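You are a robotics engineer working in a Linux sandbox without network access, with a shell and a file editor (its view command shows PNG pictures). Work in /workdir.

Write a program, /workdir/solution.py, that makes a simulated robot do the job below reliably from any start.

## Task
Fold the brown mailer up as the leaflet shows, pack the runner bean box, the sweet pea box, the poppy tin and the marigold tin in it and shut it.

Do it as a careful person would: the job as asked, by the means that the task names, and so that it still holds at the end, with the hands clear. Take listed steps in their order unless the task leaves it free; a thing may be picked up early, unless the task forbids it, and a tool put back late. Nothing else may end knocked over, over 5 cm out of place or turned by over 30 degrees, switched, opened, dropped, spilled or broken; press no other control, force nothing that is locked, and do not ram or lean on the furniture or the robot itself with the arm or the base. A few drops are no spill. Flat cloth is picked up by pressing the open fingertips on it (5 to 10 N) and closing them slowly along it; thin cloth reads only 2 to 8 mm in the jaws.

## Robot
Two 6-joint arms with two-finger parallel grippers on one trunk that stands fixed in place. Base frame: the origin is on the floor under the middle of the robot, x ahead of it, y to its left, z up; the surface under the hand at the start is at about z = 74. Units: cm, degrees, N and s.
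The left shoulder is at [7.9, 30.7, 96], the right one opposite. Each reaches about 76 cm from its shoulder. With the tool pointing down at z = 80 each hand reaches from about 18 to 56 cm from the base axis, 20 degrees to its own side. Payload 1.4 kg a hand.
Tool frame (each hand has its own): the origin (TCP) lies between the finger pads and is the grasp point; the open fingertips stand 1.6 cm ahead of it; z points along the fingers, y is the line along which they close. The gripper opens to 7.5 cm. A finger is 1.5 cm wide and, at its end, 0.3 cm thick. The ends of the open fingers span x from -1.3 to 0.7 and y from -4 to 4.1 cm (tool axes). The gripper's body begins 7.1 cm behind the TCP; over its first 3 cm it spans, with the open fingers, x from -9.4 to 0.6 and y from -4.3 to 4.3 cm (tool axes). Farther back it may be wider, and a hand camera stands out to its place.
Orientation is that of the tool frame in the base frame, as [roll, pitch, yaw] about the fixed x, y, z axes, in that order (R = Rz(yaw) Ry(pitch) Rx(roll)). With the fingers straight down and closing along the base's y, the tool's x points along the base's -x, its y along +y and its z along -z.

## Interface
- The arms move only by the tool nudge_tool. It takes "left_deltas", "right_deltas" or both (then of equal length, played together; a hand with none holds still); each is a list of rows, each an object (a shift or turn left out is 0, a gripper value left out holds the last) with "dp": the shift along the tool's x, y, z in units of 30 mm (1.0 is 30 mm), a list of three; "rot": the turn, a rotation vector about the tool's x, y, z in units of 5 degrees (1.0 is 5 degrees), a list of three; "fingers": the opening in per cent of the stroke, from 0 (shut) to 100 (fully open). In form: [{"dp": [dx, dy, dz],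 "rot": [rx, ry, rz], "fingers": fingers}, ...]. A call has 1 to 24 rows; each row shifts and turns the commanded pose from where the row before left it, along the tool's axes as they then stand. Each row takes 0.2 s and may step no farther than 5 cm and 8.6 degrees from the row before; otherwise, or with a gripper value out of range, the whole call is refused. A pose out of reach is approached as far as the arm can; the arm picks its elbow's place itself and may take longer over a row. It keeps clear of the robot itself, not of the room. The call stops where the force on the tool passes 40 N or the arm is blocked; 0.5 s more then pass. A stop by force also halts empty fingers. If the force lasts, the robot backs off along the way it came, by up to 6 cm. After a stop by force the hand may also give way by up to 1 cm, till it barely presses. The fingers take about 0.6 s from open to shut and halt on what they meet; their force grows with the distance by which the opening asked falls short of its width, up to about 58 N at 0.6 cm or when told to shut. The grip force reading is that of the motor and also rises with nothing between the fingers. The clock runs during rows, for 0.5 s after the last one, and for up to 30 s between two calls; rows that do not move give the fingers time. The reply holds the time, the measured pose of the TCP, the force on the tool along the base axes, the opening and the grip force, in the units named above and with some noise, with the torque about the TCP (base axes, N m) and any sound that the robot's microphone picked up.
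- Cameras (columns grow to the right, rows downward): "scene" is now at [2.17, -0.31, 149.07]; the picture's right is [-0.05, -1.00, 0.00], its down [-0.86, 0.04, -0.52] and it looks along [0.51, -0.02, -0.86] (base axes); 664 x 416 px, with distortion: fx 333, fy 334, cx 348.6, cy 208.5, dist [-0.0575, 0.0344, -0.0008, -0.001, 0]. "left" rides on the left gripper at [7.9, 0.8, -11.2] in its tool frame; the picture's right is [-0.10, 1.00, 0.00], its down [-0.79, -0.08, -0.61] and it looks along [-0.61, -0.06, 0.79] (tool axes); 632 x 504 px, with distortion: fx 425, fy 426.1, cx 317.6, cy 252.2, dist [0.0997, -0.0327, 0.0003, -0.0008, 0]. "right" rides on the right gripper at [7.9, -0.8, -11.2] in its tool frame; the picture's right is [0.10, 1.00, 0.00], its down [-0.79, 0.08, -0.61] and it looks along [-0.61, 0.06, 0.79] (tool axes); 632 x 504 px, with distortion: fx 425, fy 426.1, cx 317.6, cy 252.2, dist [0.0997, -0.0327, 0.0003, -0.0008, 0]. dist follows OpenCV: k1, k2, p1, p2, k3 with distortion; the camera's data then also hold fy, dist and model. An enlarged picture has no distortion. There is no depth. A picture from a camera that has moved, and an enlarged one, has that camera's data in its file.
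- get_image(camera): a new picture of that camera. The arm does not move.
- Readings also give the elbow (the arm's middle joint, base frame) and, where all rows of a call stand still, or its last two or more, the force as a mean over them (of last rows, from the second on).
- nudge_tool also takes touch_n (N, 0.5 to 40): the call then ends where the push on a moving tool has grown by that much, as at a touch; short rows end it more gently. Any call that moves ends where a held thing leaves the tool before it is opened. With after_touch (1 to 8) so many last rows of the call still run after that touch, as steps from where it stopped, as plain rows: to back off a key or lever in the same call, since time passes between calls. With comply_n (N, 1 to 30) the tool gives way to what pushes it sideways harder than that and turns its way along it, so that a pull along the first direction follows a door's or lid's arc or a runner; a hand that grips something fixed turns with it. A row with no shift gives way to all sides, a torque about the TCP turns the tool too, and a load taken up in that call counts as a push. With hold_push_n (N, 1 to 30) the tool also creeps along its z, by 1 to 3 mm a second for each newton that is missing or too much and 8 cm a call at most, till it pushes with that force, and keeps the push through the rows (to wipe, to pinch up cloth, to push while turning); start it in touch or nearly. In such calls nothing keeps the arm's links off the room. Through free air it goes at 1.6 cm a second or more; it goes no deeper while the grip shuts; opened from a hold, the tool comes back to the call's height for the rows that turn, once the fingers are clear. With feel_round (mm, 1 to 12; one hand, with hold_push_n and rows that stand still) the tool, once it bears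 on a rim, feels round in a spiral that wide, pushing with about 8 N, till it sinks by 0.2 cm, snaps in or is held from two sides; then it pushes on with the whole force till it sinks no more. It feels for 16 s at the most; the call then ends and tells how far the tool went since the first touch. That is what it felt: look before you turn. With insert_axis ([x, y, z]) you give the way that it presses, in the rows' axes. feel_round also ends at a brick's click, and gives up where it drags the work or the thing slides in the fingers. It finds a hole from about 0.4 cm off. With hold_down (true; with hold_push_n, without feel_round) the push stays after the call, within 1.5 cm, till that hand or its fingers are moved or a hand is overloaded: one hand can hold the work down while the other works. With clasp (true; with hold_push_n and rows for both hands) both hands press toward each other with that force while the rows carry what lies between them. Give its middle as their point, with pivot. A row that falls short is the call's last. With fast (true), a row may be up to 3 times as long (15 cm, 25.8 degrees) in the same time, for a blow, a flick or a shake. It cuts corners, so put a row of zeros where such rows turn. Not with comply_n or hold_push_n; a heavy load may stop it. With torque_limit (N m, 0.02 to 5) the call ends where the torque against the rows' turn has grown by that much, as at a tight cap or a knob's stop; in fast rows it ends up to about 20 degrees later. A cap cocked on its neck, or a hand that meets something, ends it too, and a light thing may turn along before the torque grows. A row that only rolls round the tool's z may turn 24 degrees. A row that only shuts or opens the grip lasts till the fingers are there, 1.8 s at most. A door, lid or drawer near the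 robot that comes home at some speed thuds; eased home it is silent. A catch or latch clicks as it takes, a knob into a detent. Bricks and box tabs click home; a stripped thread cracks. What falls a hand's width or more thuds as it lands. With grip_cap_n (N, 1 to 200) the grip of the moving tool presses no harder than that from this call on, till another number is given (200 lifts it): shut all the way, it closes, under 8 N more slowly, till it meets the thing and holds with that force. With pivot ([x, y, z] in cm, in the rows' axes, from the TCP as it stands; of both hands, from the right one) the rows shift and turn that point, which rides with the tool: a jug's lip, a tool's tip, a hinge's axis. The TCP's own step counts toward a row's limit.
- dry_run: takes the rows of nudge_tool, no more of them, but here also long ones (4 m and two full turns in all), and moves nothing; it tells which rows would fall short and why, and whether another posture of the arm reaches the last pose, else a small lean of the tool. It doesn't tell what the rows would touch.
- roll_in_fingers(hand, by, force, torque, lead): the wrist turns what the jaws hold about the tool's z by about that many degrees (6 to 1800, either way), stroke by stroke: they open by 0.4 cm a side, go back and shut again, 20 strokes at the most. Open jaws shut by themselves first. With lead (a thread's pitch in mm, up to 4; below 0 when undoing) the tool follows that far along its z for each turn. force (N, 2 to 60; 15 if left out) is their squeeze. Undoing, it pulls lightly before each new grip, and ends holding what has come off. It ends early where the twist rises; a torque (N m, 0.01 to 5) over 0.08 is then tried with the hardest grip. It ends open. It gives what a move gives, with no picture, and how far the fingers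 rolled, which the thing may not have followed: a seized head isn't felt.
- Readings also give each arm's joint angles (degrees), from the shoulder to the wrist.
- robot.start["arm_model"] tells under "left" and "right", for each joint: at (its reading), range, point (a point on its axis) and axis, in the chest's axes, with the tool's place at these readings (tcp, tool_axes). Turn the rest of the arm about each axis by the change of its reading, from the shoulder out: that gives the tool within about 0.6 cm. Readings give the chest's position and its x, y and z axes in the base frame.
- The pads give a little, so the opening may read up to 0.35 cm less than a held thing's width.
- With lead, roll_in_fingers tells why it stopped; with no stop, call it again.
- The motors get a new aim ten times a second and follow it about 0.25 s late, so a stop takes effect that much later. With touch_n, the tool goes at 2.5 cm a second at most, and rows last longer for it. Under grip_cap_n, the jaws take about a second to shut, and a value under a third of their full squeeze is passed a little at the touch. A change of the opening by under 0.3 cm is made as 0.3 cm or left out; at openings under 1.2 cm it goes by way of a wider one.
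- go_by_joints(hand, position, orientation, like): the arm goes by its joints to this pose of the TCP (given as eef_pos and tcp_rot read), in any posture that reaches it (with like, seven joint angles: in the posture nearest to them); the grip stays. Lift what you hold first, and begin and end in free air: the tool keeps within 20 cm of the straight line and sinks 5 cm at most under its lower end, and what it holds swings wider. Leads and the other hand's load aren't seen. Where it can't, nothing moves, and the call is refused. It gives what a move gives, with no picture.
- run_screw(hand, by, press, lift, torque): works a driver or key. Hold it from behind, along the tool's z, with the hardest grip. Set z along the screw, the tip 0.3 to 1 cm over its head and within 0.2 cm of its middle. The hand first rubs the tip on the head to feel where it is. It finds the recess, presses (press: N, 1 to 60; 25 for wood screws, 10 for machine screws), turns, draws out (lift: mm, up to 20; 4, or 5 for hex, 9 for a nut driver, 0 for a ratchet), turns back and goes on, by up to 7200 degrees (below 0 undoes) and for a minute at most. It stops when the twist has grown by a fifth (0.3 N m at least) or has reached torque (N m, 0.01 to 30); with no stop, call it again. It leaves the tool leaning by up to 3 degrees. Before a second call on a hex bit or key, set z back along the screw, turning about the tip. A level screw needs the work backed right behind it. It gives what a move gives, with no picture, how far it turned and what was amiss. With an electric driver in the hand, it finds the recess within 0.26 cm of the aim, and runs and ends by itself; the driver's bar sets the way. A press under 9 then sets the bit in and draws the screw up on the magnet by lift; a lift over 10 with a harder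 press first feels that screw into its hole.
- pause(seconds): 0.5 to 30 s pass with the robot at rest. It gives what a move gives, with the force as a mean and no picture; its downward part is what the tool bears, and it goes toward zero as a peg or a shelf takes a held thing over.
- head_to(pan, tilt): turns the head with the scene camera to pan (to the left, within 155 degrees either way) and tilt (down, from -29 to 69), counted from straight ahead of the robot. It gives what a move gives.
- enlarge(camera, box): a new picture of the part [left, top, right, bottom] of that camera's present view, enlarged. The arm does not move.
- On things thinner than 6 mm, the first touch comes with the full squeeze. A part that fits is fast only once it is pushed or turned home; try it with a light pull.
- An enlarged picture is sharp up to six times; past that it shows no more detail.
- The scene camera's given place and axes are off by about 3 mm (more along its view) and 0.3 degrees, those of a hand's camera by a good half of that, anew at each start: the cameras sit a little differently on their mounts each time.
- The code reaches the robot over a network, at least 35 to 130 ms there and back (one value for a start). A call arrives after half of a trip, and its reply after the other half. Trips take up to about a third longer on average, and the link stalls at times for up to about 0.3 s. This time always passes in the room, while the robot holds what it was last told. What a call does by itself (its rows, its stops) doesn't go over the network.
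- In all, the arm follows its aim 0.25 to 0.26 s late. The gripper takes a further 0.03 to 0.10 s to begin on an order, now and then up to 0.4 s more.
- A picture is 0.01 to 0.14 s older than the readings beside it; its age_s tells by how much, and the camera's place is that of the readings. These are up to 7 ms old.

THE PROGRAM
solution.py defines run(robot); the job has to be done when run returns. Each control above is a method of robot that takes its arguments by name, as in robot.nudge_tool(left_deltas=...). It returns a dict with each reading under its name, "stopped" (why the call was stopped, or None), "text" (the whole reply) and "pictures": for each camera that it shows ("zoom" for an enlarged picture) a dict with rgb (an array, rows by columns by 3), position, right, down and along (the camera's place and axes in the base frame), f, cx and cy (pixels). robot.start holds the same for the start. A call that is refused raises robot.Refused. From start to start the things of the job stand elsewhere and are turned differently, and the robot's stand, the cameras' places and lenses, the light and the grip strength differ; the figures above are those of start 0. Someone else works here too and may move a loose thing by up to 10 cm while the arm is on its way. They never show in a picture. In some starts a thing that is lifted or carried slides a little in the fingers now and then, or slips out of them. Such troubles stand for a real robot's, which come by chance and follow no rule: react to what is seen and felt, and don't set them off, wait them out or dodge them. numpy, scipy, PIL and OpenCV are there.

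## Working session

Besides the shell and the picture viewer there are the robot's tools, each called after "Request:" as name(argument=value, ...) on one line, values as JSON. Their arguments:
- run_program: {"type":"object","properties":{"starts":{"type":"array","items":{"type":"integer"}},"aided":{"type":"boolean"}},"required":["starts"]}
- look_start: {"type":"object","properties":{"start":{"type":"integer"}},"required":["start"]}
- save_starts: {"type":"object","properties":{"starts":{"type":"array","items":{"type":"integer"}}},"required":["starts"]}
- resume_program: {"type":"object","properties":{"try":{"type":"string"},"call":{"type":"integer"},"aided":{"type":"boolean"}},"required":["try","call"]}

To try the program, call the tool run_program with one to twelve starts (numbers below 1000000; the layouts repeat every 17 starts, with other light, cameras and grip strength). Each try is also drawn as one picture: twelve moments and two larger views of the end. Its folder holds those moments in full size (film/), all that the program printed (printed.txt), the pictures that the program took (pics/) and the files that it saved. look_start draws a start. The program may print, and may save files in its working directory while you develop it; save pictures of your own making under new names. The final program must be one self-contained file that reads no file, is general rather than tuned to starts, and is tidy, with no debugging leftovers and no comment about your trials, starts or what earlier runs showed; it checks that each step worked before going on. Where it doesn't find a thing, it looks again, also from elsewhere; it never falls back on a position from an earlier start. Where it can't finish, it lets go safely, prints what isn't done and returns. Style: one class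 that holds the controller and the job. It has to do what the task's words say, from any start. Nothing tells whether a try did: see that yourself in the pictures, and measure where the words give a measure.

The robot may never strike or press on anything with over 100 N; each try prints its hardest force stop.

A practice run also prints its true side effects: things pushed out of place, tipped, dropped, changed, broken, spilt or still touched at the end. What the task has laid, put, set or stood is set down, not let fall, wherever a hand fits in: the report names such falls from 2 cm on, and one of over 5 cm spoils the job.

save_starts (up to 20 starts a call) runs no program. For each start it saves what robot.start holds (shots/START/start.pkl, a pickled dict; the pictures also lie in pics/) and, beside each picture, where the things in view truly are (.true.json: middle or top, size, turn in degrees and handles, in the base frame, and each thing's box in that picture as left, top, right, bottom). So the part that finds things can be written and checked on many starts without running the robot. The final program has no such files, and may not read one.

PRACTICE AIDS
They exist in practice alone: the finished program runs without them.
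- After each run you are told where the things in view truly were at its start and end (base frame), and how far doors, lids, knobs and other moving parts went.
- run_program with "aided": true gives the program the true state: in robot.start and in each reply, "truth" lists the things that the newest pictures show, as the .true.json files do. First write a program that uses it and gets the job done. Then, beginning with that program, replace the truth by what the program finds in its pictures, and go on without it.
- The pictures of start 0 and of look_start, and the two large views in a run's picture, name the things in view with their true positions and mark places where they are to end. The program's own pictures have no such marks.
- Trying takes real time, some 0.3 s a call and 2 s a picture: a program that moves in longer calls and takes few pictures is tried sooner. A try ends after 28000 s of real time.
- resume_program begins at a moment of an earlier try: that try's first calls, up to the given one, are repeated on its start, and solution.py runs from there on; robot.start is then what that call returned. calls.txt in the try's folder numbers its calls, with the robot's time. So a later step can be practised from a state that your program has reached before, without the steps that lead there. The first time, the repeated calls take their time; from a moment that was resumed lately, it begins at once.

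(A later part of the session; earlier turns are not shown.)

```bash
cd /workdir; ls; ls src dev bak | head -150; wc -l src/*
```

```text
__pycache__
bak
ck
dev
geo.py
pics
runs
shots
solution.py
src
start0
bak:
final_093.py
final_095.py
final_112.py
final_119.py
final_120.py
final_129.py
src_068
src_073
src_074
src_077
src_078
src_078pre
src_088
src_089
src_092
src_093
src_095
src_102
src_108
src_112
src_119
src_129

dev:
b.sh
blank.py
cal12.pkl
cal3.pkl
cal8.pkl
e1.py
e10.py
e11.py
e12.py
e13.py
e14.py
e15.py
e16.py
e17.py
e18.py
e19.py
e2.py
e20.py
e21.py
e22.py
e23.py
e24.py
e25.py
e26.py
e27.py
e28.py
e29.py
e3.py
e30.py
e31.py
e32.py
e33.py
e34.py
e35.py
e36.py
e37.py
e38.py
e39.py
e4.py
e5.py
e50.py
e51.py
e52.py
e53.py
e54.py
e55.py
e56.py
e6.py
e7.py
e70.py
e71.py
e72.py
e73.py
e74.py
e75.py
e76.py
e77.py
e8.py
e9.py
evtrack.py
final.py
g1.py
hue1.py
hue2.py
hue3.py
kin.py
lg.sh
lib.py
lib0.py
mk.sh
near.py
near2.py
pin1.py
pin2.py
rand.py
rect.py
rect1.py
rplot.py
s1.py
s2.py
s3.py
sheet.py
showt.py
showv.py
sim.py
stand.py
sub.py
top.py
vis.py
x0.py
x1.py

src:
a_head.py
b_motion.py
c_vision.py
d_packs.py
e_slide.py
f_fold.py
g_pack.py
h_lid.py
i_job.py
z_dev.py
   358 src/a_head.py
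   331 src/b_motion.py
   300 src/c_vision.py
   277 src/d_packs.py
    84 src/e_slide.py
   365 src/f_fold.py
    44 src/g_pack.py
   156 src/h_lid.py
   101 src/i_job.py
    75 src/z_dev.py
  2091 total
```

```bash
cd /workdir; cat src/c_vision.py
```

```text
    # ----- Seeing the flat blank -----

    def scene(self, points=None, margin=3.0):
        """A picture from the head, enlarged round the given points."""
        shift, rotation = self.scene_fix

        def mended(picture):
            position, view = camera_pose(picture)
            return posed(dict(picture, cast=self.cast["scene"]), position + shift, rotation @ view)

        if points is None:
            self.overview = self.robot.get_image(camera="scene")["pictures"]["scene"]
            return mended(self.overview)
        corners = np.reshape(points, (-1, 1, 3)) + margin * np.vstack([np.eye(3), -np.eye(3)])
        pixels = project(mended(self.overview), corners.reshape(-1, 3))
        size = vec(*self.overview["rgb"].shape[1::-1])
        box = np.r_[np.clip(pixels.min(0), 0, size - 40), np.clip(pixels.max(0), 40, size)]
        reply = self.robot.enlarge(camera="scene", box=[int(b) for b in box])
        return mended(reply["pictures"]["zoom"])

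    def hand_view(self, hand):
        picture = dict(self.robot.get_image(camera=hand)["pictures"][hand], cast=self.cast[hand])
        return posed(picture, *self.true_camera(hand, *self.true_pose(hand, self.joints(hand))))

    @staticmethod
    def colours(picture):
        """Masks of the card and of the table, and every pixel's hue without the colour cast."""
        hue = hues(picture)
        some, centre = hue[::4, ::4].reshape(-1, 2), TABLE_HUE + picture["cast"]
        for radius in (0.09, 0.06, 0.05):
            near = np.linalg.norm(some - centre, axis=1) < radius
            if near.sum() > 100:
                centre = some[near].mean(0)
        hue = hue - 0.8 * (centre - TABLE_HUE)
        table = np.linalg.norm(hue - TABLE_HUE, axis=2) < 0.11
        least = np.where(picture["rgb"][..., :1] > 248, (-0.12, 0.14), (0.06, 0.14))  # red may be overexposed
        card = np.all((hue > least) & (hue < (0.33, 0.5)), axis=2)
        return card, table, hue

    def match_blank(self, picture, origin, axes, reach, turns, scale):
        """The blank's pose, near the given one, that best fits the picture's colours."""
        card, table, _ = self.colours(picture)
        half, span = int(30 * scale), int((30 + reach) * scale)
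        middle = vec(0, 7, 0)
        grid = np.arange(-span, span + 1) / scale
        plane = np.dstack([*np.meshgrid(grid, grid), np.full((len(grid),) * 2, CARD)])
        seen = sample(card * 1.0 - table, project(picture, origin + (plane + middle) @ axes.T))
        found = []
        for angle in turns:
            shape = np.zeros((2 * half + 1,) * 2, np.uint8)
            corners = (OUTLINE - middle[:2]) @ turn(Z, angle)[:2, :2].T * scale + half
            cv2.fillPoly(shape, [np.round(corners * 8).astype(np.int32)], 1, shift=3)
            pattern = 2.0 * shape - cv2.dilate(shape, np.ones((int(4 * scale) + 1,) * 2, np.uint8))
            fit = cv2.matchTemplate(seen, pattern.astype(np.float32), cv2.TM_CCORR)
            _, score, _, place = cv2.minMaxLoc(fit)
            found.append((score, angle, (vec(*place) - (span - half)) / scale))
        _, angle, shift = max(found, key=lambda f: f[0])
        turned = axes @ turn(Z, angle)
        return origin + axes @ (middle + np.r_[shift, 0]) - turned @ middle, turned

    @staticmethod
    def find_edges(picture, layers, points, normals, reach):
        """Look across each expected edge for the step from card to table."""
        red, card, table = layers
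        pixels = project(picture, points)
        tangent = project(picture, points + 0.05 * np.cross(Z, normals)) - pixels
        across = tangent[:, ::-1] * (1, -1) / (np.linalg.norm(tangent, axis=1)[:, None] + 1e-9)
        outward = project(picture, points + 0.05 * normals) - pixels
        across *= np.sign(np.sum(across * outward, axis=1))[:, None]
        steps = np.arange(-reach - 6, reach + 6.01, 0.5)
        lines = (pixels[:, None] + steps[:, None] * across[:, None]).transpose(2, 0, 1)[::-1]
        level = map_coordinates(red, lines, order=1, mode="nearest")
        on_card, on_table = (map_coordinates(mask, lines, order=0) for mask in (card, table))
        drop = np.pad(level[:, :-2] - level[:, 2:], ((0, 0), (1, 1)))
        k = np.arange(12, len(steps) - 12)
        score = drop[:, k] * (on_card[:, k - 5] & on_card[:, k - 9]
                              & (on_table[:, k + 5] | on_table[:, k + 8] | on_table[:, k + 12]))
        best, each = k[score.argmax(1)], np.arange(len(points))
        a, b, c = (drop[each, best + n] for n in (-1, 0, 1))
        offset = steps[best] + np.clip(0.25 * (a - c) / np.minimum(a - 2 * b + c, -1e-6), -0.5, 0.5)
        good = (score.max(1) > 6) & in_view(picture, pixels, 6)
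        return good, pixels + offset[:, None] * across, across

    def fit_view(self, picture, origin, axes):
        """The camera's pose if the blank lies at the given one, and that pose's weight matrix."""
        card, table, _ = self.colours(picture)
        layers = cv2.GaussianBlur(picture["rgb"][..., 0].astype(np.float32), (0, 0), 0.7), card, table
        rough, rough_axes = self.match_blank(picture, origin, axes, 4, range(-8, 9, 2), 3)
        position, view = camera_pose(picture)
        position = origin + axes @ rough_axes.T @ (position - rough)
        view = axes @ rough_axes.T @ view
        points, normals = map(np.vstack, zip(*[along_edges(p) for p in [OUTLINE] + SLOTS]))
        points, normals = origin + CARD * Z + points @ axes[:, :2].T, normals @ axes[:, :2].T

        def camera(x):
            return posed(picture, position + x[:3], turn(x[3:]) @ view)

        x = np.zeros(6)
        for reach in (25, 14, 7, 3, 2):
            good, edges, across = self.find_edges(camera(x), layers, points, normals, reach)
            if good.sum() < 60:
                return None
            fit = least_squares(
                lambda x: np.r_[np.sum((project(camera(x), points[good]) - edges[good])
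                                       * across[good], axis=1), 0.1 * x],
                x, loss="cauchy", f_scale=max(reach / 5, 0.5))
            x = fit.x
        if np.mean(np.abs(fit.fun[:-6]) < 1) < 0.85:
            return None
        return camera_pose(camera(x)), fit.jac.T @ fit.jac

    def find_blank(self):
        """Locate the flat blank from the head; its known size also trues that camera."""
        for _ in range(3):
            origin, axes = self.match_blank(self.scene(), vec(36, 0, TABLE), np.eye(3), 32,
                                            range(0, 360, 6), 1)
            picture = self.scene(origin + OUTLINE @ axes[:, :2].T, 2)
            origin, axes = self.match_blank(picture, origin, axes, 3, range(-6, 7), 3)
            fitted = self.fit_view(picture, origin, axes)
            if fitted is None:
                continue
            (position, view), _ = fitted
            given, given_view = camera_pose(picture)
            twist = turn(Z, turn_of(given_view @ view.T)[2])
            self.axes = twist @ axes
            self.origin = np.r_[(given + twist @ (origin - position))[:2], TABLE]
            if not self.scene_fix[0].any():
                self.scene_fix = (position - given)[2] * Z, twist @ view @ given_view.T
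            self.seen = self.state()
            return
        raise Unfinished("the flat mailer was not found")

    # ----- Seeing the mailer as it is folded -----

    def state(self, **changes):
        return State(self.origin, self.axes, {**self.angles, **changes})

    def evidence(self, picture):
        """For each pixel: above 0 where it speaks for card, below 0 where it speaks against it."""
        def covered(polygon):
            rim = along_edges(polygon, 0.5)[0]
            pixels = project(picture, np.c_[rim, np.full(len(rim), TABLE)])
            mask = np.zeros(picture["rgb"].shape[:2], np.uint8)
            return cv2.fillConvexPoly(mask, cv2.convexHull(pixels.astype(np.int32)), 1)

        (card, table, _), leaflet = self.colours(picture), covered(self.leaflet)
        against = np.where(table | leaflet, -1, -0.3)
        return (np.where(card, 1 - 0.7 * leaflet, against) * covered(self.top)).astype(np.float32)

    def refine(self, likeness, guess, expected, sizes):
        """The best state near a guess, and its score. A panel whose expected angles differ may be at any."""
        loose = np.ptp(expected, axis=0) > 10
        least, most = np.transpose([(-9, 9), (-9, 9), (-30, 30)] + [FOLD_RANGE[name.split()[-1]] for name in PANELS])
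        u, v, yaw, *rest = np.eye(len(least))
        bend = dict(zip(PANELS, rest))
        for hand in self.locked:
            for name in locked_side(hand):
                bend[name] *= 0
        bend["floor"] *= guess.angles["floor"] > 0
        ways = [0.1 * u, 0.1 * v, 0.4 * yaw, 0.4 * yaw + 0.1 * u, *bend.values(), bend["floor"] + bend["back"],
                bend["back"] - 1.5 * bend["lid"], bend["lid"] - 3 * bend["flap"],
                0.1 * v - 0.5 * bend["back"] + bend["front"],
                *(bend[hand + " outer"] - 2 * bend[hand + " top"] for hand in HANDS)]

        def state(x):
            return State(guess.origin + guess.axes[:, :2] @ x[:2], guess.axes @ turn(Z, x[2]),
                         dict(zip(PANELS, x[3:])))

        def rated(x):
            x = np.clip(x, least, most)
            doubt = np.hypot(3, np.abs(x[3:] - expected).min(0) / 3) - 3
            return likeness(state(x)) - np.where(loose, np.minimum(doubt, 2), doubt).sum(), x

        def along(way, steps):
            tried = [rated(best[1] + step * way) for step in steps if way.any()]
            return max([best] + tried, key=lambda found: found[0])

        best = rated(np.r_[0.0, 0, 0, [guess.angles[name] for name in PANELS]])
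        for way in (v, u, 3 * yaw, v, u) if sizes[0] > 4 else ():
            best = along(way, np.arange(-3.2, 3.3, 0.4))
        for size in sizes:
            for _ in range(5):
                before = best
                for way in ways:
                    best = along(way, (-size, size))
                if best is before:
                    break
                best = along(best[1] - before[1], (0.5, 1, 2))
            for way, free in zip(rest, loose) if size in (8, 2, 1) else ():
                best = along(way, np.arange(-28 + size, 125, 4) - best[1] @ way if free else (-6, -4, 4, 6))
        return best[0], state(best[1])

    def look(self, *outcomes):
        """Find the mailer's pose and angles: as believed, as last seen, or with one of these outcomes."""
        self.park()
        guesses = [self.state(), self.seen] + [self.state(**outcome) for outcome in outcomes]
        expected = np.array([[guess.angles[name] for name in PANELS] for guess in guesses])
        points = np.vstack([placed(panel_poses(guess), CORNERS) for guess in guesses])
        rng = np.random.default_rng(0)
        for margin, head in ((2.5, None), (10, None), (20, None), (10, HEAD_VIEWS[1]), (10, HEAD_VIEWS[2])):
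            if head:
                self.robot.head_to(**head)
                self.scene()
            picture = self.scene(points, margin)
            evidence = self.evidence(picture)
            score = likeness(picture, evidence)
            if margin > 5:
                strays = [State(origin + np.r_[rng.normal(0, margin / 2, 2), 0],
                                axes @ turn(Z, rng.normal(0, 2 * margin)), angles)
                          for origin, axes, angles in guesses for _ in range(500)]
                guesses = guesses + sorted(strays, key=score)[-4:]
            fits = guesses
            for sizes, keep in (((8, 4), 2), ((2, 1, 0.5), 1)):
                rated = sorted((self.refine(score, fit, expected, sizes) for fit in fits), key=lambda fit: -fit[0])
                fits = [fit for _, fit in rated[:keep]]
            found = fits[0]
            shape = silhouette(picture, panel_poses(found))
            left_out = cv2.erode(np.uint8((evidence > 0.9) & (shape == 0)), np.ones((5, 5)))
            bare = cv2.erode(np.uint8(self.colours(picture)[1] & (shape == 1)), np.ones((5, 5)))
            misfit = (left_out.sum() + bare.sum() + 1) / (np.sum(shape * (evidence > 0)) + 1)
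            self.dev_look(picture, guesses, None, found, misfit)
            if misfit < 0.02:
                self.origin, self.axes, self.angles = found
                self.seen = self.state()
                return
        raise Unfinished("the mailer was lost from sight")

    # ----- Calibrating the arms on the blank -----

    def is_free(self, hand, tip, axes, guess=None, floor=TABLE + 4):
        """Joint angles if the pose is in easy reach and clear of the table and the robot's stand."""
        tcp = tip - axes @ TIP
        camera, heel = tcp + axes @ (9, 0, -11), tcp + axes @ (-9, 0, -7)
        if min(camera[2], heel[2]) < floor + 2 or min(camera[0], heel[0]) < 23:
            return None
        angles, margin = self.inverse(hand, tcp, axes, guess)
        return angles if margin > 7 else None

    def calibration_poses(self, hand, count):
        """Varied poses from which the hand's camera sees much of the blank's outline."""
        rng = np.random.default_rng(0)
        outline = self.origin + along_edges(OUTLINE, 1.0)[0] @ self.axes[:, :2].T
        poses = []
        for _ in range(3000):
            tip = vec(rng.uniform(30, 46), -SIDE[hand] * rng.uniform(-4, 26), rng.uniform(81, 87))
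            axes = turn(np.r_[rng.uniform(-38, 38, 2), 0]) @ turn(Z, rng.uniform(-90, 90)) @ DOWN
            camera = posed(self.lens[hand], *self.true_camera(hand, tip - axes @ TIP, axes))
            pixels = project(camera, outline)
            pixels = pixels[in_view(camera, pixels, 10) & (pixels[:, 1] < 300)]
            if len(pixels) > 55 and np.sqrt(np.linalg.eigvalsh(np.cov(pixels.T))[0]) > 55:
                angles = self.is_free(hand, tip, axes)
                if angles is not None and np.all(np.abs(angles[3:] - (15, 90, 0)) < (60, 55, 85)):
                    poses.append((angles, tip, axes))
            if len(poses) == 60:
                break
        chosen = poses[:1]
        while len(chosen) < min(count, len(poses)):
            chosen.append(max(poses, key=lambda p: min(np.linalg.norm(p[0] - c[0]) for c in chosen)))
        return [pose[1:] for pose in sorted(chosen, key=lambda p: p[0][5])]

    def fit_errors(self, hand, views):
        """Fit the arm's errors to views (joint angles, camera pose, weight). Gives the worst miss."""
        terms = []
        for angles, (position, view), weight in views:
            lever = np.eye(6)
            lever[:3, 3:] = np.radians(np.cross(np.eye(3), 16 * view[:, 2]).T)
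            spread = lever @ np.linalg.inv(weight) @ lever.T + np.diag([0.05] * 3 + [0.1] * 3) ** 2
            terms.append((angles, self.gravity_torques(hand, angles), position, view, lever,
                          np.linalg.inv(np.linalg.cholesky(spread))))

        def misses(errors):
            out = [(errors - ERROR_MEAN) / ERROR_SPREAD]
            for angles, torques, position, view, lever, whiten in terms:
                pose = self.true_pose(hand, angles, errors, torques)
                at, axes = self.true_camera(hand, *pose, errors)
                spin = np.degrees(cv2.Rodrigues(axes @ view.T)[0].ravel())
                out.append(whiten @ lever @ np.r_[at - position, spin])
            return np.concatenate(out)

        fit = least_squares(misses, self.errors[hand], x_scale=10 * ERROR_SPREAD, max_nfev=8)
        self.errors[hand] = fit.x
        self.aim[hand] = Waypoint(*self.tip(hand, self.command[hand]))
        return np.linalg.norm(fit.fun[len(ERROR_MEAN):].reshape(-1, 6), axis=1).max()

    def calibrate(self, hand):
        """Learn where the hand truly is, from its camera's views of the blank."""
        for count in (8, 10, 12):
            views = []
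            for tip, axes in self.calibration_poses(hand, count):
                self.move({hand: [(tip, axes, 0), (tip, axes)]})
                if fitted := self.fit_view(self.hand_view(hand), self.origin, self.axes):
                    views.append((self.joints(hand), *fitted))
            self.park()
            before = self.origin
            self.find_blank()
            unmoved = np.linalg.norm(self.origin - before) < 0.15
            self.log("calibration", hand, len(views), (self.origin - before).round(2))
            if unmoved and len(views) >= 6 and self.fit_errors(hand, views) < 7:
                return
        raise Unfinished(f"the {hand} hand's camera did not make out the mailer")
```

```bash
cd /workdir; cat src/f_fold.py; cat /tmp/t4.py; cat /tmp/t2.py
```

```text
    # ----- Folding: the front and back walls -----

    def tool(self, toward_u, toward_v, camera_side=(0, -1)):
        """Tool axes with the fingers down, but tilted by these angles toward +u and +v."""
        slope = np.tan(np.radians([toward_u, toward_v]))
        return self.axes @ frame(np.r_[slope, -1], vec(*camera_side, 0))

    def on(self, panel, u, v, angles, axes=None, opening=None, press=0.0, shove=0.0, off=0.4):
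        """A waypoint on a panel's outer face, at the place that is (u, v) in the flat blank.

        The panel is pressed the way that it folds, and shoved toward its crease.
        """
        rotation, shift = folded({**self.angles, "floor": 0, **angles})[panel]
        push = rotation @ np.r_[-shove * vec(*PANELS[panel].way), press]
        return Waypoint(self.at(*(rotation @ vec(u, v, -off) + shift)), axes, opening, self.axes @ push)

    @staticmethod
    def by_pad(point, outward):
        """The same waypoint for the pad of one open finger: the one on the outward side."""
        across = point.axes[:, 1] * np.sign(point.axes[:, 1] @ outward)
        return point._replace(tip=point.tip - across * point.opening / 2)

    def pinning(self, u, v, axes, force):
        """Waypoints that come down on flat card and pin it to the table."""
        return [(self.at(u, v, 1.6), axes, 0), (self.at(u, v, 0.5), axes, 0, -force * Z)]

    def lift_edge(self, hand, edge, angles, shove):
        """Swing flat card up by the friction of a pad on its edge; anew and harder if it slips off."""
        for shove in shove + np.arange(4):
            self.go({hand: [edge(5, 1.2), edge(0, 1, -3)]})
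            self.go({hand: [edge(0, 0, -4, shove), edge(0, 0, -2, shove), edge(0, 0, -2, shove)]}, step=1)
            self.go({hand: [edge(a, 0, min(a / 4, 2.5), shove) for a in angles]}, step=1)
            give = self.tip(hand, self.command[hand])[0] - self.aim[hand].tip
            self.st("lift %d lag %.2f" % (shove, self.lag(hand) @ give / (give @ give)), hand)
            if self.lag(hand) @ give < 0.55 * give @ give:
                return self.go({hand: [edge(0.7 * angles[-1], shove=0.4 * shove), edge(0.45 * angles[-1], 0.3),
                                       edge(0.45 * angles[-1], 3)]}, step=1.5)
            self.go({hand: [edge(angles[-1], 2)]})
        raise Interrupted("the card slipped off the finger")

    def raise_walls(self):
        """With the lid to one side: crease the front and back walls so that they stay up."""
        rear, fore = HANDS if self.axes[1, 1] > 0 else HANDS[::-1]
        near = -np.sign(self.axes[0, 0])
        u = 3 * near * (1 if self.origin[0] > 35.5 else -1)

        def lean(angle):
            return frame(vec(0, -near * sin(angle), -cos(angle)), -X)

        def swung(angle, radius):
            return self.at(u, 5.65 + radius * cos(angle), radius * sin(angle))

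        def edge(angle, beyond=0.0, lift=0.0, shove=0.0):
            push = self.axes @ turn(X, -angle) @ vec(0, shove, lift)
            point = Waypoint(swung(180 - angle, 17.1 + beyond), self.tool(0, 5, (near, 0)), 7.5, push)
            return self.by_pad(point, -self.axes[:, 1])

        def front(angle, press=0.0, shove=0.0, off=0.4):
            return self.on("front", u, -10.15, {"front": angle}, lean(54 + angle / 12), 0, press, shove, off)

        def back(angle, press=0.0, off=0.4):
            return self.on("back", u, 11.4, {"back": angle}, lean(-56), 0, press, off=off)

        rest = max(self.angles["back"], 6)
        if self.angles["front"] < 14:
            # A little fold in the back crease leaves both ends of the blank off the table.
            self.go({rear: self.way_to(rear, self.at(u, 7.5, 8), lean(-50), 0) + self.pinning(u, 7.5, lean(-50), 18),
                     fore: self.way_to(fore, *edge(25, 3)[:3])})
            self.lift_edge(fore, edge, (3, 8, 16, 26, 35), 12)
            self.st("rocked")
            to_floor = [(self.at(u, 7.5, 0.5), None), (self.at(u, 7, 3), lean(-34)), (self.at(u, 0, 3), None)]
        else:
            self.go({rear: self.way_to(rear, self.at(u, 1, 9), lean(-34), 0),
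                     fore: self.way_to(fore, self.at(u, -17, 9), lean(8), 0)})
            to_floor = [(self.at(u, 0, 3), None)]
        # The shut fingers slide under the front wall and fold it over.
        self.go({fore: [(self.at(u, -16, 7), lean(8), 0), (self.at(u, -15, 3), lean(54)),
                        (self.at(u, -13, 0.65), None)]})
        self.st("ramp", fore)
        self.go({fore: [(self.at(u, -9.6, 0.65), None)]}, step=1.2)
        self.go({rear: to_floor})
        self.go({rear: [(self.at(u, 0, 0.5), None, 0, -18 * Z)]}, step=1)
        fold = [front(a, 6.5) for a in (15, 30, 50, 70, 90, 110, 125, 138)]
        for _ in range(3):
            self.go({fore: fold}, step=1.5)
            self.go({fore: [front(144, 9), front(145, 12, 5)]})
            self.st("front over", fore)
            if self.tip(fore)[0][2] > TABLE + 1.9:
                break
            # Near the crease the finger lacks leverage: it lets the wall up and sets on anew.
            fold = [front(a, off=0.5) for a in (135, 110, 80, 60)] + [front(a, a / 10 - 7) for a in (80, 110, 125, 138)]
        if self.tip(fore)[0][2] < TABLE + 1.1:
            raise Interrupted("the front wall was missed")
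        # The folded front wall pins the mailer while the other hand goes round behind the lid.
        low = max(rest - 12, 0)
        self.go({rear: [(self.at(u, 0.3, 0.5), None), (self.at(u, 3, 6), None), (swung(rest + 12, 25.5), None),
                        (swung(low + 7, 25), lean(-56)), (swung(low + 1.5, 23.7), None)]})
        self.st("ramp", rear)
        self.go({rear: [(swung(low + 1.8, 21), None), (swung(low + 3, 20), None)]}, step=1.2)
        self.go({rear: [(swung(a, radius), lean(-tilt)) for a, radius, tilt in (
            (10, 20, 58), (20, 19.8, 64), (30, 19.5, 68), (40, 18.5, 68), (50, 16, 68), (58, 13, 66), (67, 10, 62),
            (78, 7, 58)) if a > low] + [back(a, 5.5) for a in (100, 120, 132, 142)]}, step=2)
        self.st("back over", rear, fore)
        self.go({fore: [front(145, 11, 3)], rear: [back(146, 8)]})
        for _ in range(2):
            self.robot.pause(seconds=22)
        self.st("pressed", rear, fore)
        self.go({fore: [front(140, 8, 4)], rear: [back(a, off=0.5) for a in (135, 110, 85, 55)]
                 + [(self.at(u, 17, 5), lean(-50))]}, step=1.5)
        self.go({fore: [front(a, off=0.5) for a in (135, 110, 80, 55)] + [(self.at(u, -14, 6), lean(40))]}, step=2)
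        # As it springs back, the front wall pushes the mailer off the finger.
        self.origin, self.axes = self.at(0, 2), self.axes @ turn(Z, 1.5 * u)
        self.angles.update(floor=0, front=86, back=83)

    def carry_plan(self, origin, yaw):
        """The hand and the waypoints that take the mailer by its front wall farthest toward a pose."""
        spin = wrap(yaw - turn_of(self.axes)[2])
        wall, _ = folded(self.angles)["front"]
        card, plans = KDTree(self.card_points()), []
        for hand, u, side, lean in product(HANDS, (-6, -3, 3, 6), (1, -1), (-25, 0, 25)):
            if (self.chain[hand]["point"][0] - self.origin) @ self.axes[:, 1] > -5:
                continue
            axes = self.axes @ wall @ turn(Z, lean) @ frame(Y, side * X)
            tip = self.on("front", u, -8.6, {}, off=0).tip
            way, angles = [], self.reach(hand, tip - 3 * axes[:, 2], axes)
            for part in np.linspace(0, 1, 9):
                swing, place = turn(Z, part * spin), self.origin + part * (origin - self.origin)
                pose = place + swing @ (tip - self.origin), swing @ axes
                if angles is None or (angles := self.reach(hand, *pose, angles)) is None:
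                    break
                centres, radii = (balls[-9:] for balls in self.arm_balls(hand, angles, 0))
                if np.min(card.query(self.origin + (centres - place) @ swing)[0] - radii) < 1.2:
                    break
                way.append(Waypoint(*pose))
                cost = abs(u) + abs(lean) / 5 + way[0].tip[1] * SIDE[hand] - 50 * len(way)
                plans.append((cost, hand, way[:], place, swing @ self.axes))
        if not plans:
            raise Unfinished("the front wall is out of reach")
        return min(plans, key=lambda plan: plan[0])[1:]

    def facing_place(self):
        """Where the mailer is to stand while its front wall faces the robot."""
        return vec(min(max(40.3, self.top[:, 0].min() + 8), self.farthest() - 0.9), self.middle, TABLE)

    def farthest(self):
        """How far out the mailer may stand and leave the wrists room in front of the leaflet."""
        return max(self.leaflet[:, 0].min() - 19, 39.8)

    def is_facing(self, slack=1.0):
        return (np.linalg.norm(self.origin - self.facing_place()) < 2 * slack
                and STAND_FRONT + 22 < self.origin[0] < self.farthest() + (slack - 1) / 2
                and abs(wrap(turn_of(self.axes)[2] + 90)) < 6 * slack)

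    def carry(self):
        """Take the mailer by its front wall and turn it to face the robot, as far as one grip goes."""
        hand, way, origin, axes = self.carry_plan(self.facing_place(), -90)
        first, last = way[0], way[-1]
        self.log("carry", hand, len(way))
        self.go({hand: self.way_to(hand, first.tip - 7 * first.axes[:, 2], first.axes, 4) + [first]})
        self.st("astride", hand)
        self.go({hand: [(None, None, 0)]}, grip_cap_n=20)
        self.st("gripped %.2f %.0f" % (self.gap(hand), self.reply[hand + "_gripper_force"]), hand)
        self.go({hand: [(point.tip + 0.4 * Z, point.axes) for point in way] + [last]}, step=2, swing=5)
        self.origin, self.axes = origin, axes
        self.st("carried %.2f %.0f" % (self.gap(hand), self.reply[hand + "_gripper_force"]), hand)
        self.go({hand: [(None, None, 3), (None, None, 3), (last.tip - 7 * last.axes[:, 2], None)]},
                grip_cap_n=200)

    # ----- Folding: the ears and the sides -----

    def pin_floor(self, hand, u, force, v=-0.7):
        """Reach into the mailer and pin its floor."""
        axes = self.tool(-30 * SIDE[hand], 27)
        inside = self.at(u, -0.7, 1.6)
        self.go({hand: self.way_to(hand, inside - 10 * axes[:, 2], axes, 0) + [(inside, axes)]
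                 + self.pinning(u, v, axes, force)})
        if self.reply[hand + "_ft_force"][2] > 25:
            self.go({hand: [self.aim[hand]._replace(push=-force * 23 / self.reply[hand + "_ft_force"][2] * Z)]})

    def unpin(self, hand):
        tip, axes = self.aim[hand][:2]
        inside = self.at((tip - self.origin) @ self.axes[:, 0], -0.7, 1.6)
        self.go({hand: [(tip, axes), (tip + Z, axes), (inside, axes), (inside - 11 * axes[:, 2], axes)]})

    def ears_out(self, hand):
        return [ear for ear in ("back", "front") if self.angles[f"{hand} {ear} ear"] < 87]

    def fold_ears(self, hand):
        """Bend the ears of one side well past square, so that they stay turned in.

        The pinning hand leans the front wall out a little, which keeps its ear off the floor.
        """
        side, other = SIDE[hand], OTHER[hand]
        # The ear's angle, and how far the hand leans out, leans to the robot and is rolled there.
        leans = {"back": ([0, 60, 90, 145], [50, 45, 40, 25], [14, 18, 28, 38], [0, 0, 0, 0]),
                 "front": ([0, 60, 90, 145], [15, 30, 35, 38], [22, 16, 10, 0], [2.4, 0.9, 0.3, 0])}
        self.face_robot()
        self.pin_floor(other, -2 * side, 16, -2.4 if self.angles["front"] > 80 else -0.7)
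        self.angles["front"] = min(self.angles["front"], 80)
        self.st("pinned", other)
        for ear in self.ears_out(hand):
            name, (stages, out, back, aside) = f"{hand} {ear} ear", leans[ear]
            v, most, outside = (7.8, 157, 19) if ear == "back" else (-7.8, 144, 13.8)
            start = self.angles[name]
            clear = -3 * self.axes @ unit(folded(self.angles)[name][0][:, 2] * (1, 1, 0))

            def behind(angle, press=0.0, u=13.8):
                axes = self.tool(-side * np.interp(angle, stages, out), np.interp(angle, stages, back),
                                 (side * np.interp(angle, stages, aside), -1))
                return self.on(name, side * u, v, {name: angle}, axes, 0, press)

            first = behind(start, u=outside)
            self.go({hand: self.way_to(hand, first.tip + clear + 8 * Z, first.axes, 0)
                     + [(first.tip + clear, None), (behind(start).tip + clear, None)]})
            self.st("behind", hand)
            self.angles[name] = 45
            self.go({hand: [behind(a, np.clip(a / 10, 0, 2.3)) for a in (start, 25, 50, 75, 100, 120, 140, most)
                            if a >= start]}, step=1.5)
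            self.st(name, hand)
            if side * self.lag(hand) @ self.axes[:, 0] < 1.5:
                self.angles[name] = 95
                self.robot.pause(seconds=14)
            self.go({hand: [behind(a) for a in (135, 115, 95, 65)]}, step=1)
            self.go({hand: [(self.at(side * 16, np.sign(v) * 3, 7), None)]})
        self.unpin(other)

    def square_walls(self, hand):
        """Nudge the back and front walls upright, from where folding the ears has left them."""
        side = SIDE[hand]

        def back(angle, press=0.0, u=8.3):
            return self.on("back", side * u, 9.4, {"back": angle}, self.tool(-66 * side, 18), 0, press, off=1.1)

        def front(angle, press=0.0):
            return self.on("front", side * 4, -9.6, {"front": angle}, self.tool(-25 * side, 18, (side, -1)), 0, press)

        wide = 1.2 * self.axes[:, 1]
        self.go({hand: self.way_to(hand, self.at(side * 19, 3, 7), back(0).axes, 0)
                 + [(back(50, u=16).tip + wide, None), (back(50).tip + wide, None)]})
        self.go({hand: [back(70), back(92, 3.5)]}, step=1)
        self.go({hand: [back(90), back(70)]}, step=0.5)
        self.go({hand: [back(65, u=16), (self.at(side * 17, -4, 9), front(0).axes), (front(45).tip + 7 * Z, None),
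                        front(45)]})
        self.go({hand: [front(70), front(91, 2)]}, step=1)
        self.go({hand: [front(70)]}, step=0.6)
        self.go({hand: [(front(55).tip + 8 * Z, None)]})
        self.angles.update(front=85, back=85)
        self.st("square")

    def bend(self, hand):
        """How far a side's inner wall is bent from its outer wall."""
        return self.angles[hand + " top"] + self.angles[hand + " inner"]

    def on_inner(self, hand, outer, bend, u, *more, **named):
        """A waypoint on a side's inner wall, with the outer wall up and the two bent so far."""
        angles = {f"{hand} outer": outer, f"{hand} top": bend / 2, f"{hand} inner": bend / 2}
        return self.on(f"{hand} inner", SIDE[hand] * u, 0, angles, *more, **named)

    def curl_side(self, hand):
        """Bend the end of a side's flat strip up a little, and slide the shut fingers under it."""
        side = SIDE[hand]

        def edge(bend, beyond=0.0, lift=0.0, shove=0.0):
            point = self.on_inner(hand, 0, bend, 22.1 + beyond, self.tool(-12 * side, 3), 2.8, lift, shove, off=0.14)
            return self.by_pad(point, side * self.axes[:, 0])

        self.go({hand: self.way_to(hand, *edge(50, 4)[:3])})
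        self.lift_edge(hand, edge, (5, 12, 25, 40, 54, 66), 8)
        self.go({hand: [(self.at(side * 25, 0, 6), None), (self.at(side * 25, 0, 6), self.tool(-54 * side, 10), 0),
                        (self.at(side * 23.6, 0, 0.75), None)]})
        self.st("ramp", hand)
        self.go({hand: [(self.at(side * 21.3, 0, 0.75), None), (self.at(side * 20.1, 0, 1.1), None)]}, step=0.8)

    def roll_side(self, hand):
        """Stand a side's outer wall up against the ears, and turn its inner wall in over them."""
        side, outer, bend = SIDE[hand], self.angles[hand + " outer"], max(self.bend(hand), 35)

        def behind(outer, bend, lean, opening, press=0.0, u=19.8, off=0.2):
            point = self.on_inner(hand, outer, bend, u, self.tool(-side * lean, 22), opening, press, off=off)
            return self.by_pad(point, -side * self.axes[:, 0])

        rise = [(a, bend, lean, opening) for a, lean, opening in (
            (0, 48, 0), (15, 45, 1.5), (40, 38, 5), (65, 33, 7.5), (90, 30, 7.5)) if a > outer - 15]
        if outer < 15:
            self.curl_side(hand)
        else:
            self.go({hand: self.way_to(hand, *behind(outer, bend, *rise[0][2:], off=2.5)[:3])})
        self.go({hand: [behind(*stage, 2) for stage in rise]}, step=0.8)
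        self.st("up", hand)
        self.go({OTHER[hand]: [self.aim[OTHER[hand]]._replace(push=-13 * Z)],
                 hand: [behind(90, *stage) for stage in (
                     (60, 30, 7.5, 4), (90, 22, 7.5, 3.5, 20.3), (115, 14, 7, 3.5, 20.6)) if stage[0] > bend - 25]},
                step=1)
        self.st("over", hand)

    def gather_side(self, hand):
        """Come astride a side that has sprung back curled, stand it up and turn its inner wall down."""
        side, name = SIDE[hand], hand + " outer"

        def astride(outer, lean, opening, press=0.0, off=0.2):
            point = self.on(name, side * 15, 0, {name: outer}, self.tool(-side * lean, 22), opening, press, off=off)
            return self.by_pad(point, side * self.axes[:, 0])

        first = astride(self.angles[name], 42, 7.5, off=0.6)
        self.go({hand: self.way_to(hand, first.tip - 5 * first.axes[:, 2], first.axes, 7.5) + [first]})
        self.st("astride", hand)
        for stage in ((70, 38, 7.5, 2), (90, 35, 7.5, 3.5), (90, 30, 4.4, 3.5), (90, 12, 4.4, 3.5), (90, 0, 4.4, 3)):
            self.go({hand: [astride(*stage)]}, step=0.8)
            self.st(str(stage), hand)

    def seat_tabs(self, hand):
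        """A hard pinch brings a side's tabs over their slots, and under a light one they can be pushed in.

        The gripper often sticks between the two, so its force is checked.
        """
        pinch = Waypoint(self.at(SIDE[hand] * 9.6, 0, 2.1), self.tool(0, 22), 0)
        for _ in range(14):
            self.move({hand: [pinch._replace(opening=1.7)] * 2}, step=0.5)
            for cap in (200, 5):
                self.move({hand: [pinch] * 3}, grip_cap_n=cap)
            self.sl("pinched", hand)
            if not 0.6 < self.gap(hand) < 1.6:
                raise Interrupted("the side wall is not between the fingers")
            for down in (9, 14, 19, 23) if self.reply[hand + "_gripper_force"] < 16 else ():
                if self.clicks < 2 and self.tip(hand)[0][2] > TABLE + 0.8:
                    self.move({hand: [pinch._replace(push=-down * Z)]})
                    self.sl("  down %d" % down, hand)
            if self.clicks >= 2:
                break
        self.go({hand: [pinch, pinch._replace(opening=3), pinch._replace(opening=3)]}, grip_cap_n=200)

    def lock_side(self, hand):
        """Roll a side's wall over, pinch it flat and push its two tabs home in the floor."""
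        self.face_robot()
        side, other, upright = SIDE[hand], OTHER[hand], self.tool(0, 22)
        self.pin_floor(other, side, 22)
        self.st("pinned", other)
        if self.angles[hand + " outer"] > 80:
            self.go({hand: self.way_to(hand, self.at(side * 8, -3, 10), upright, 7)
                     + [(self.at(side * 8, 0, 2.8), upright)]})
        else:
            if not self.locked and min(self.angles["front"], self.angles["back"]) < 82:
                self.square_walls(hand)
            (self.gather_side if self.angles[hand + " outer"] > 30 and self.bend(hand) > 70 else self.roll_side)(hand)
        self.angles.update({f"{hand} {part}": angle for part, angle in LOCKED_SIDE.items()})
        inward = -2 * side * self.axes[:, 0]
        for gap, w, down in ((4.6, 2.8, 2), (3.2, 1.6, 4), (2.3, 1.1, 4)):
            self.go({hand: [(self.at(side * (10.2 - gap / 2), 0, w), upright, gap, inward - down * Z)]}, step=0.6)
            self.sl("gap %.1f" % gap, hand)
        # From here on the other hand only keeps the mailer from being lifted.
        self.move({other: [(self.aim[other].tip + 0.7 * Z, None)]})
        self.seat_tabs(hand)
        self.go({hand: [(self.at(side * 9.5, -3, 10), None)]})
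        self.unpin(other)

    def press_side(self, hand):
        """Press a rolled side wall right down on its tabs."""
        side = SIDE[hand]
        top = Waypoint(self.at(side * 9.7, 0, 6.1), self.tool(-8 * side, 20, (side, 0)), 0)
        if self.move({hand: self.way_to(hand, top.tip + 3 * Z, top.axes, 0) + [top]}):
            self.move({hand: [top._replace(push=-down * Z) for down in (12, 22, 22, 22, 0)]})
        self.sl("pressed", hand)
        self.move({hand: [(self.aim[hand].tip + 4 * Z, None)]})
        self.look()
__name__='x'
exec(open('/tmp/t2.py').read())
R='129_start323'
j=setup()
p=pic(j,R,119); o,a=j.match_blank(p,vec(40,-7,TABLE),np.eye(3),8,range(-20,20,3),1); o,a=j.match_blank(p,o,a,3,range(-6,7),3)
(position,view),_=j.fit_view(p,o,a); given,gv=camera_pose(p); tw=turn(Z,turn_of(gv@view.T)[2]); j.axes=tw@a; j.origin=np.r_[(given+tw@(o-position))[:2],TABLE]; j.seen=j.state()
print(j.origin,turn_of(j.axes))
near=-np.sign(j.axes[0,0]); u=3*near*(1 if j.origin[0]>35.5 else -1)
j.origin,j.axes=j.at(0,2),j.axes@turn(Z,1.5*u); j.angles.update(floor=0,front=86,back=83)
j.scene=lambda *a:pic(j,R,147); j.look(dict(front=84, back=14, floor=12), dict(front=20, back=6, floor=6), dict(front=84, back=40))
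for n in (155,162,169):
    h,way,j.origin,j.axes=j.carry_plan(j.facing_place(),-90); print(h,len(way),(j.axes.T@(way[-1].tip-j.origin)).round(1),(j.axes.T@way[-1].axes).T.round(2).tolist())
    order,ang=j.order_for(h,way[-1].tip,way[-1].axes,np.zeros(3),EASY_POSTURE); print('   order',order[0].round(1),Rotation.from_matrix(order[1]).as_euler('xyz',degrees=True).round(1),ang.round(1))
    j.scene=lambda *a:pic(j,R,n); j.look()
print(j.chain['right']['range'])
exec(open('/workdir/dev/lib.py').read())
import json,os
os.chdir('/tmp')
def pic(j,run,n):
    d=json.load(open(f'/workdir/runs/{run}/pics/{n}_zoom.json')); d['rgb']=cv2.imread(f'/workdir/runs/{run}/pics/{n}_zoom.png')[:,:,::-1].copy()
    position,view=camera_pose(d); shift,rot=j.scene_fix
    return posed(dict(d,cast=j.cast['scene']),position+shift,rot@view)
def setup():
    j=ck('130_start323/clear'); j.park=lambda:None; j.truth={}; j.log=lambda *a:print(*a); return j
if __name__=='__main__':
    j=setup(); R='129_start323'
    j.origin=vec(40.4,-5.1,TABLE); j.axes=turn(Z,-1); j.seen=j.state(); j.angles.update(floor=0,front=86,back=83)
    j.scene=lambda *a:pic(j,R,147); j.look(dict(front=84, back=14, floor=12), dict(front=20, back=6, floor=6), dict(front=84, back=40))
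    for n in (155,162,169):
        h,way,j.origin,j.axes=j.carry_plan(j.facing_place(),-90); print(h,len(way))
        j.scene=lambda *a:pic(j,R,n); j.look()
```

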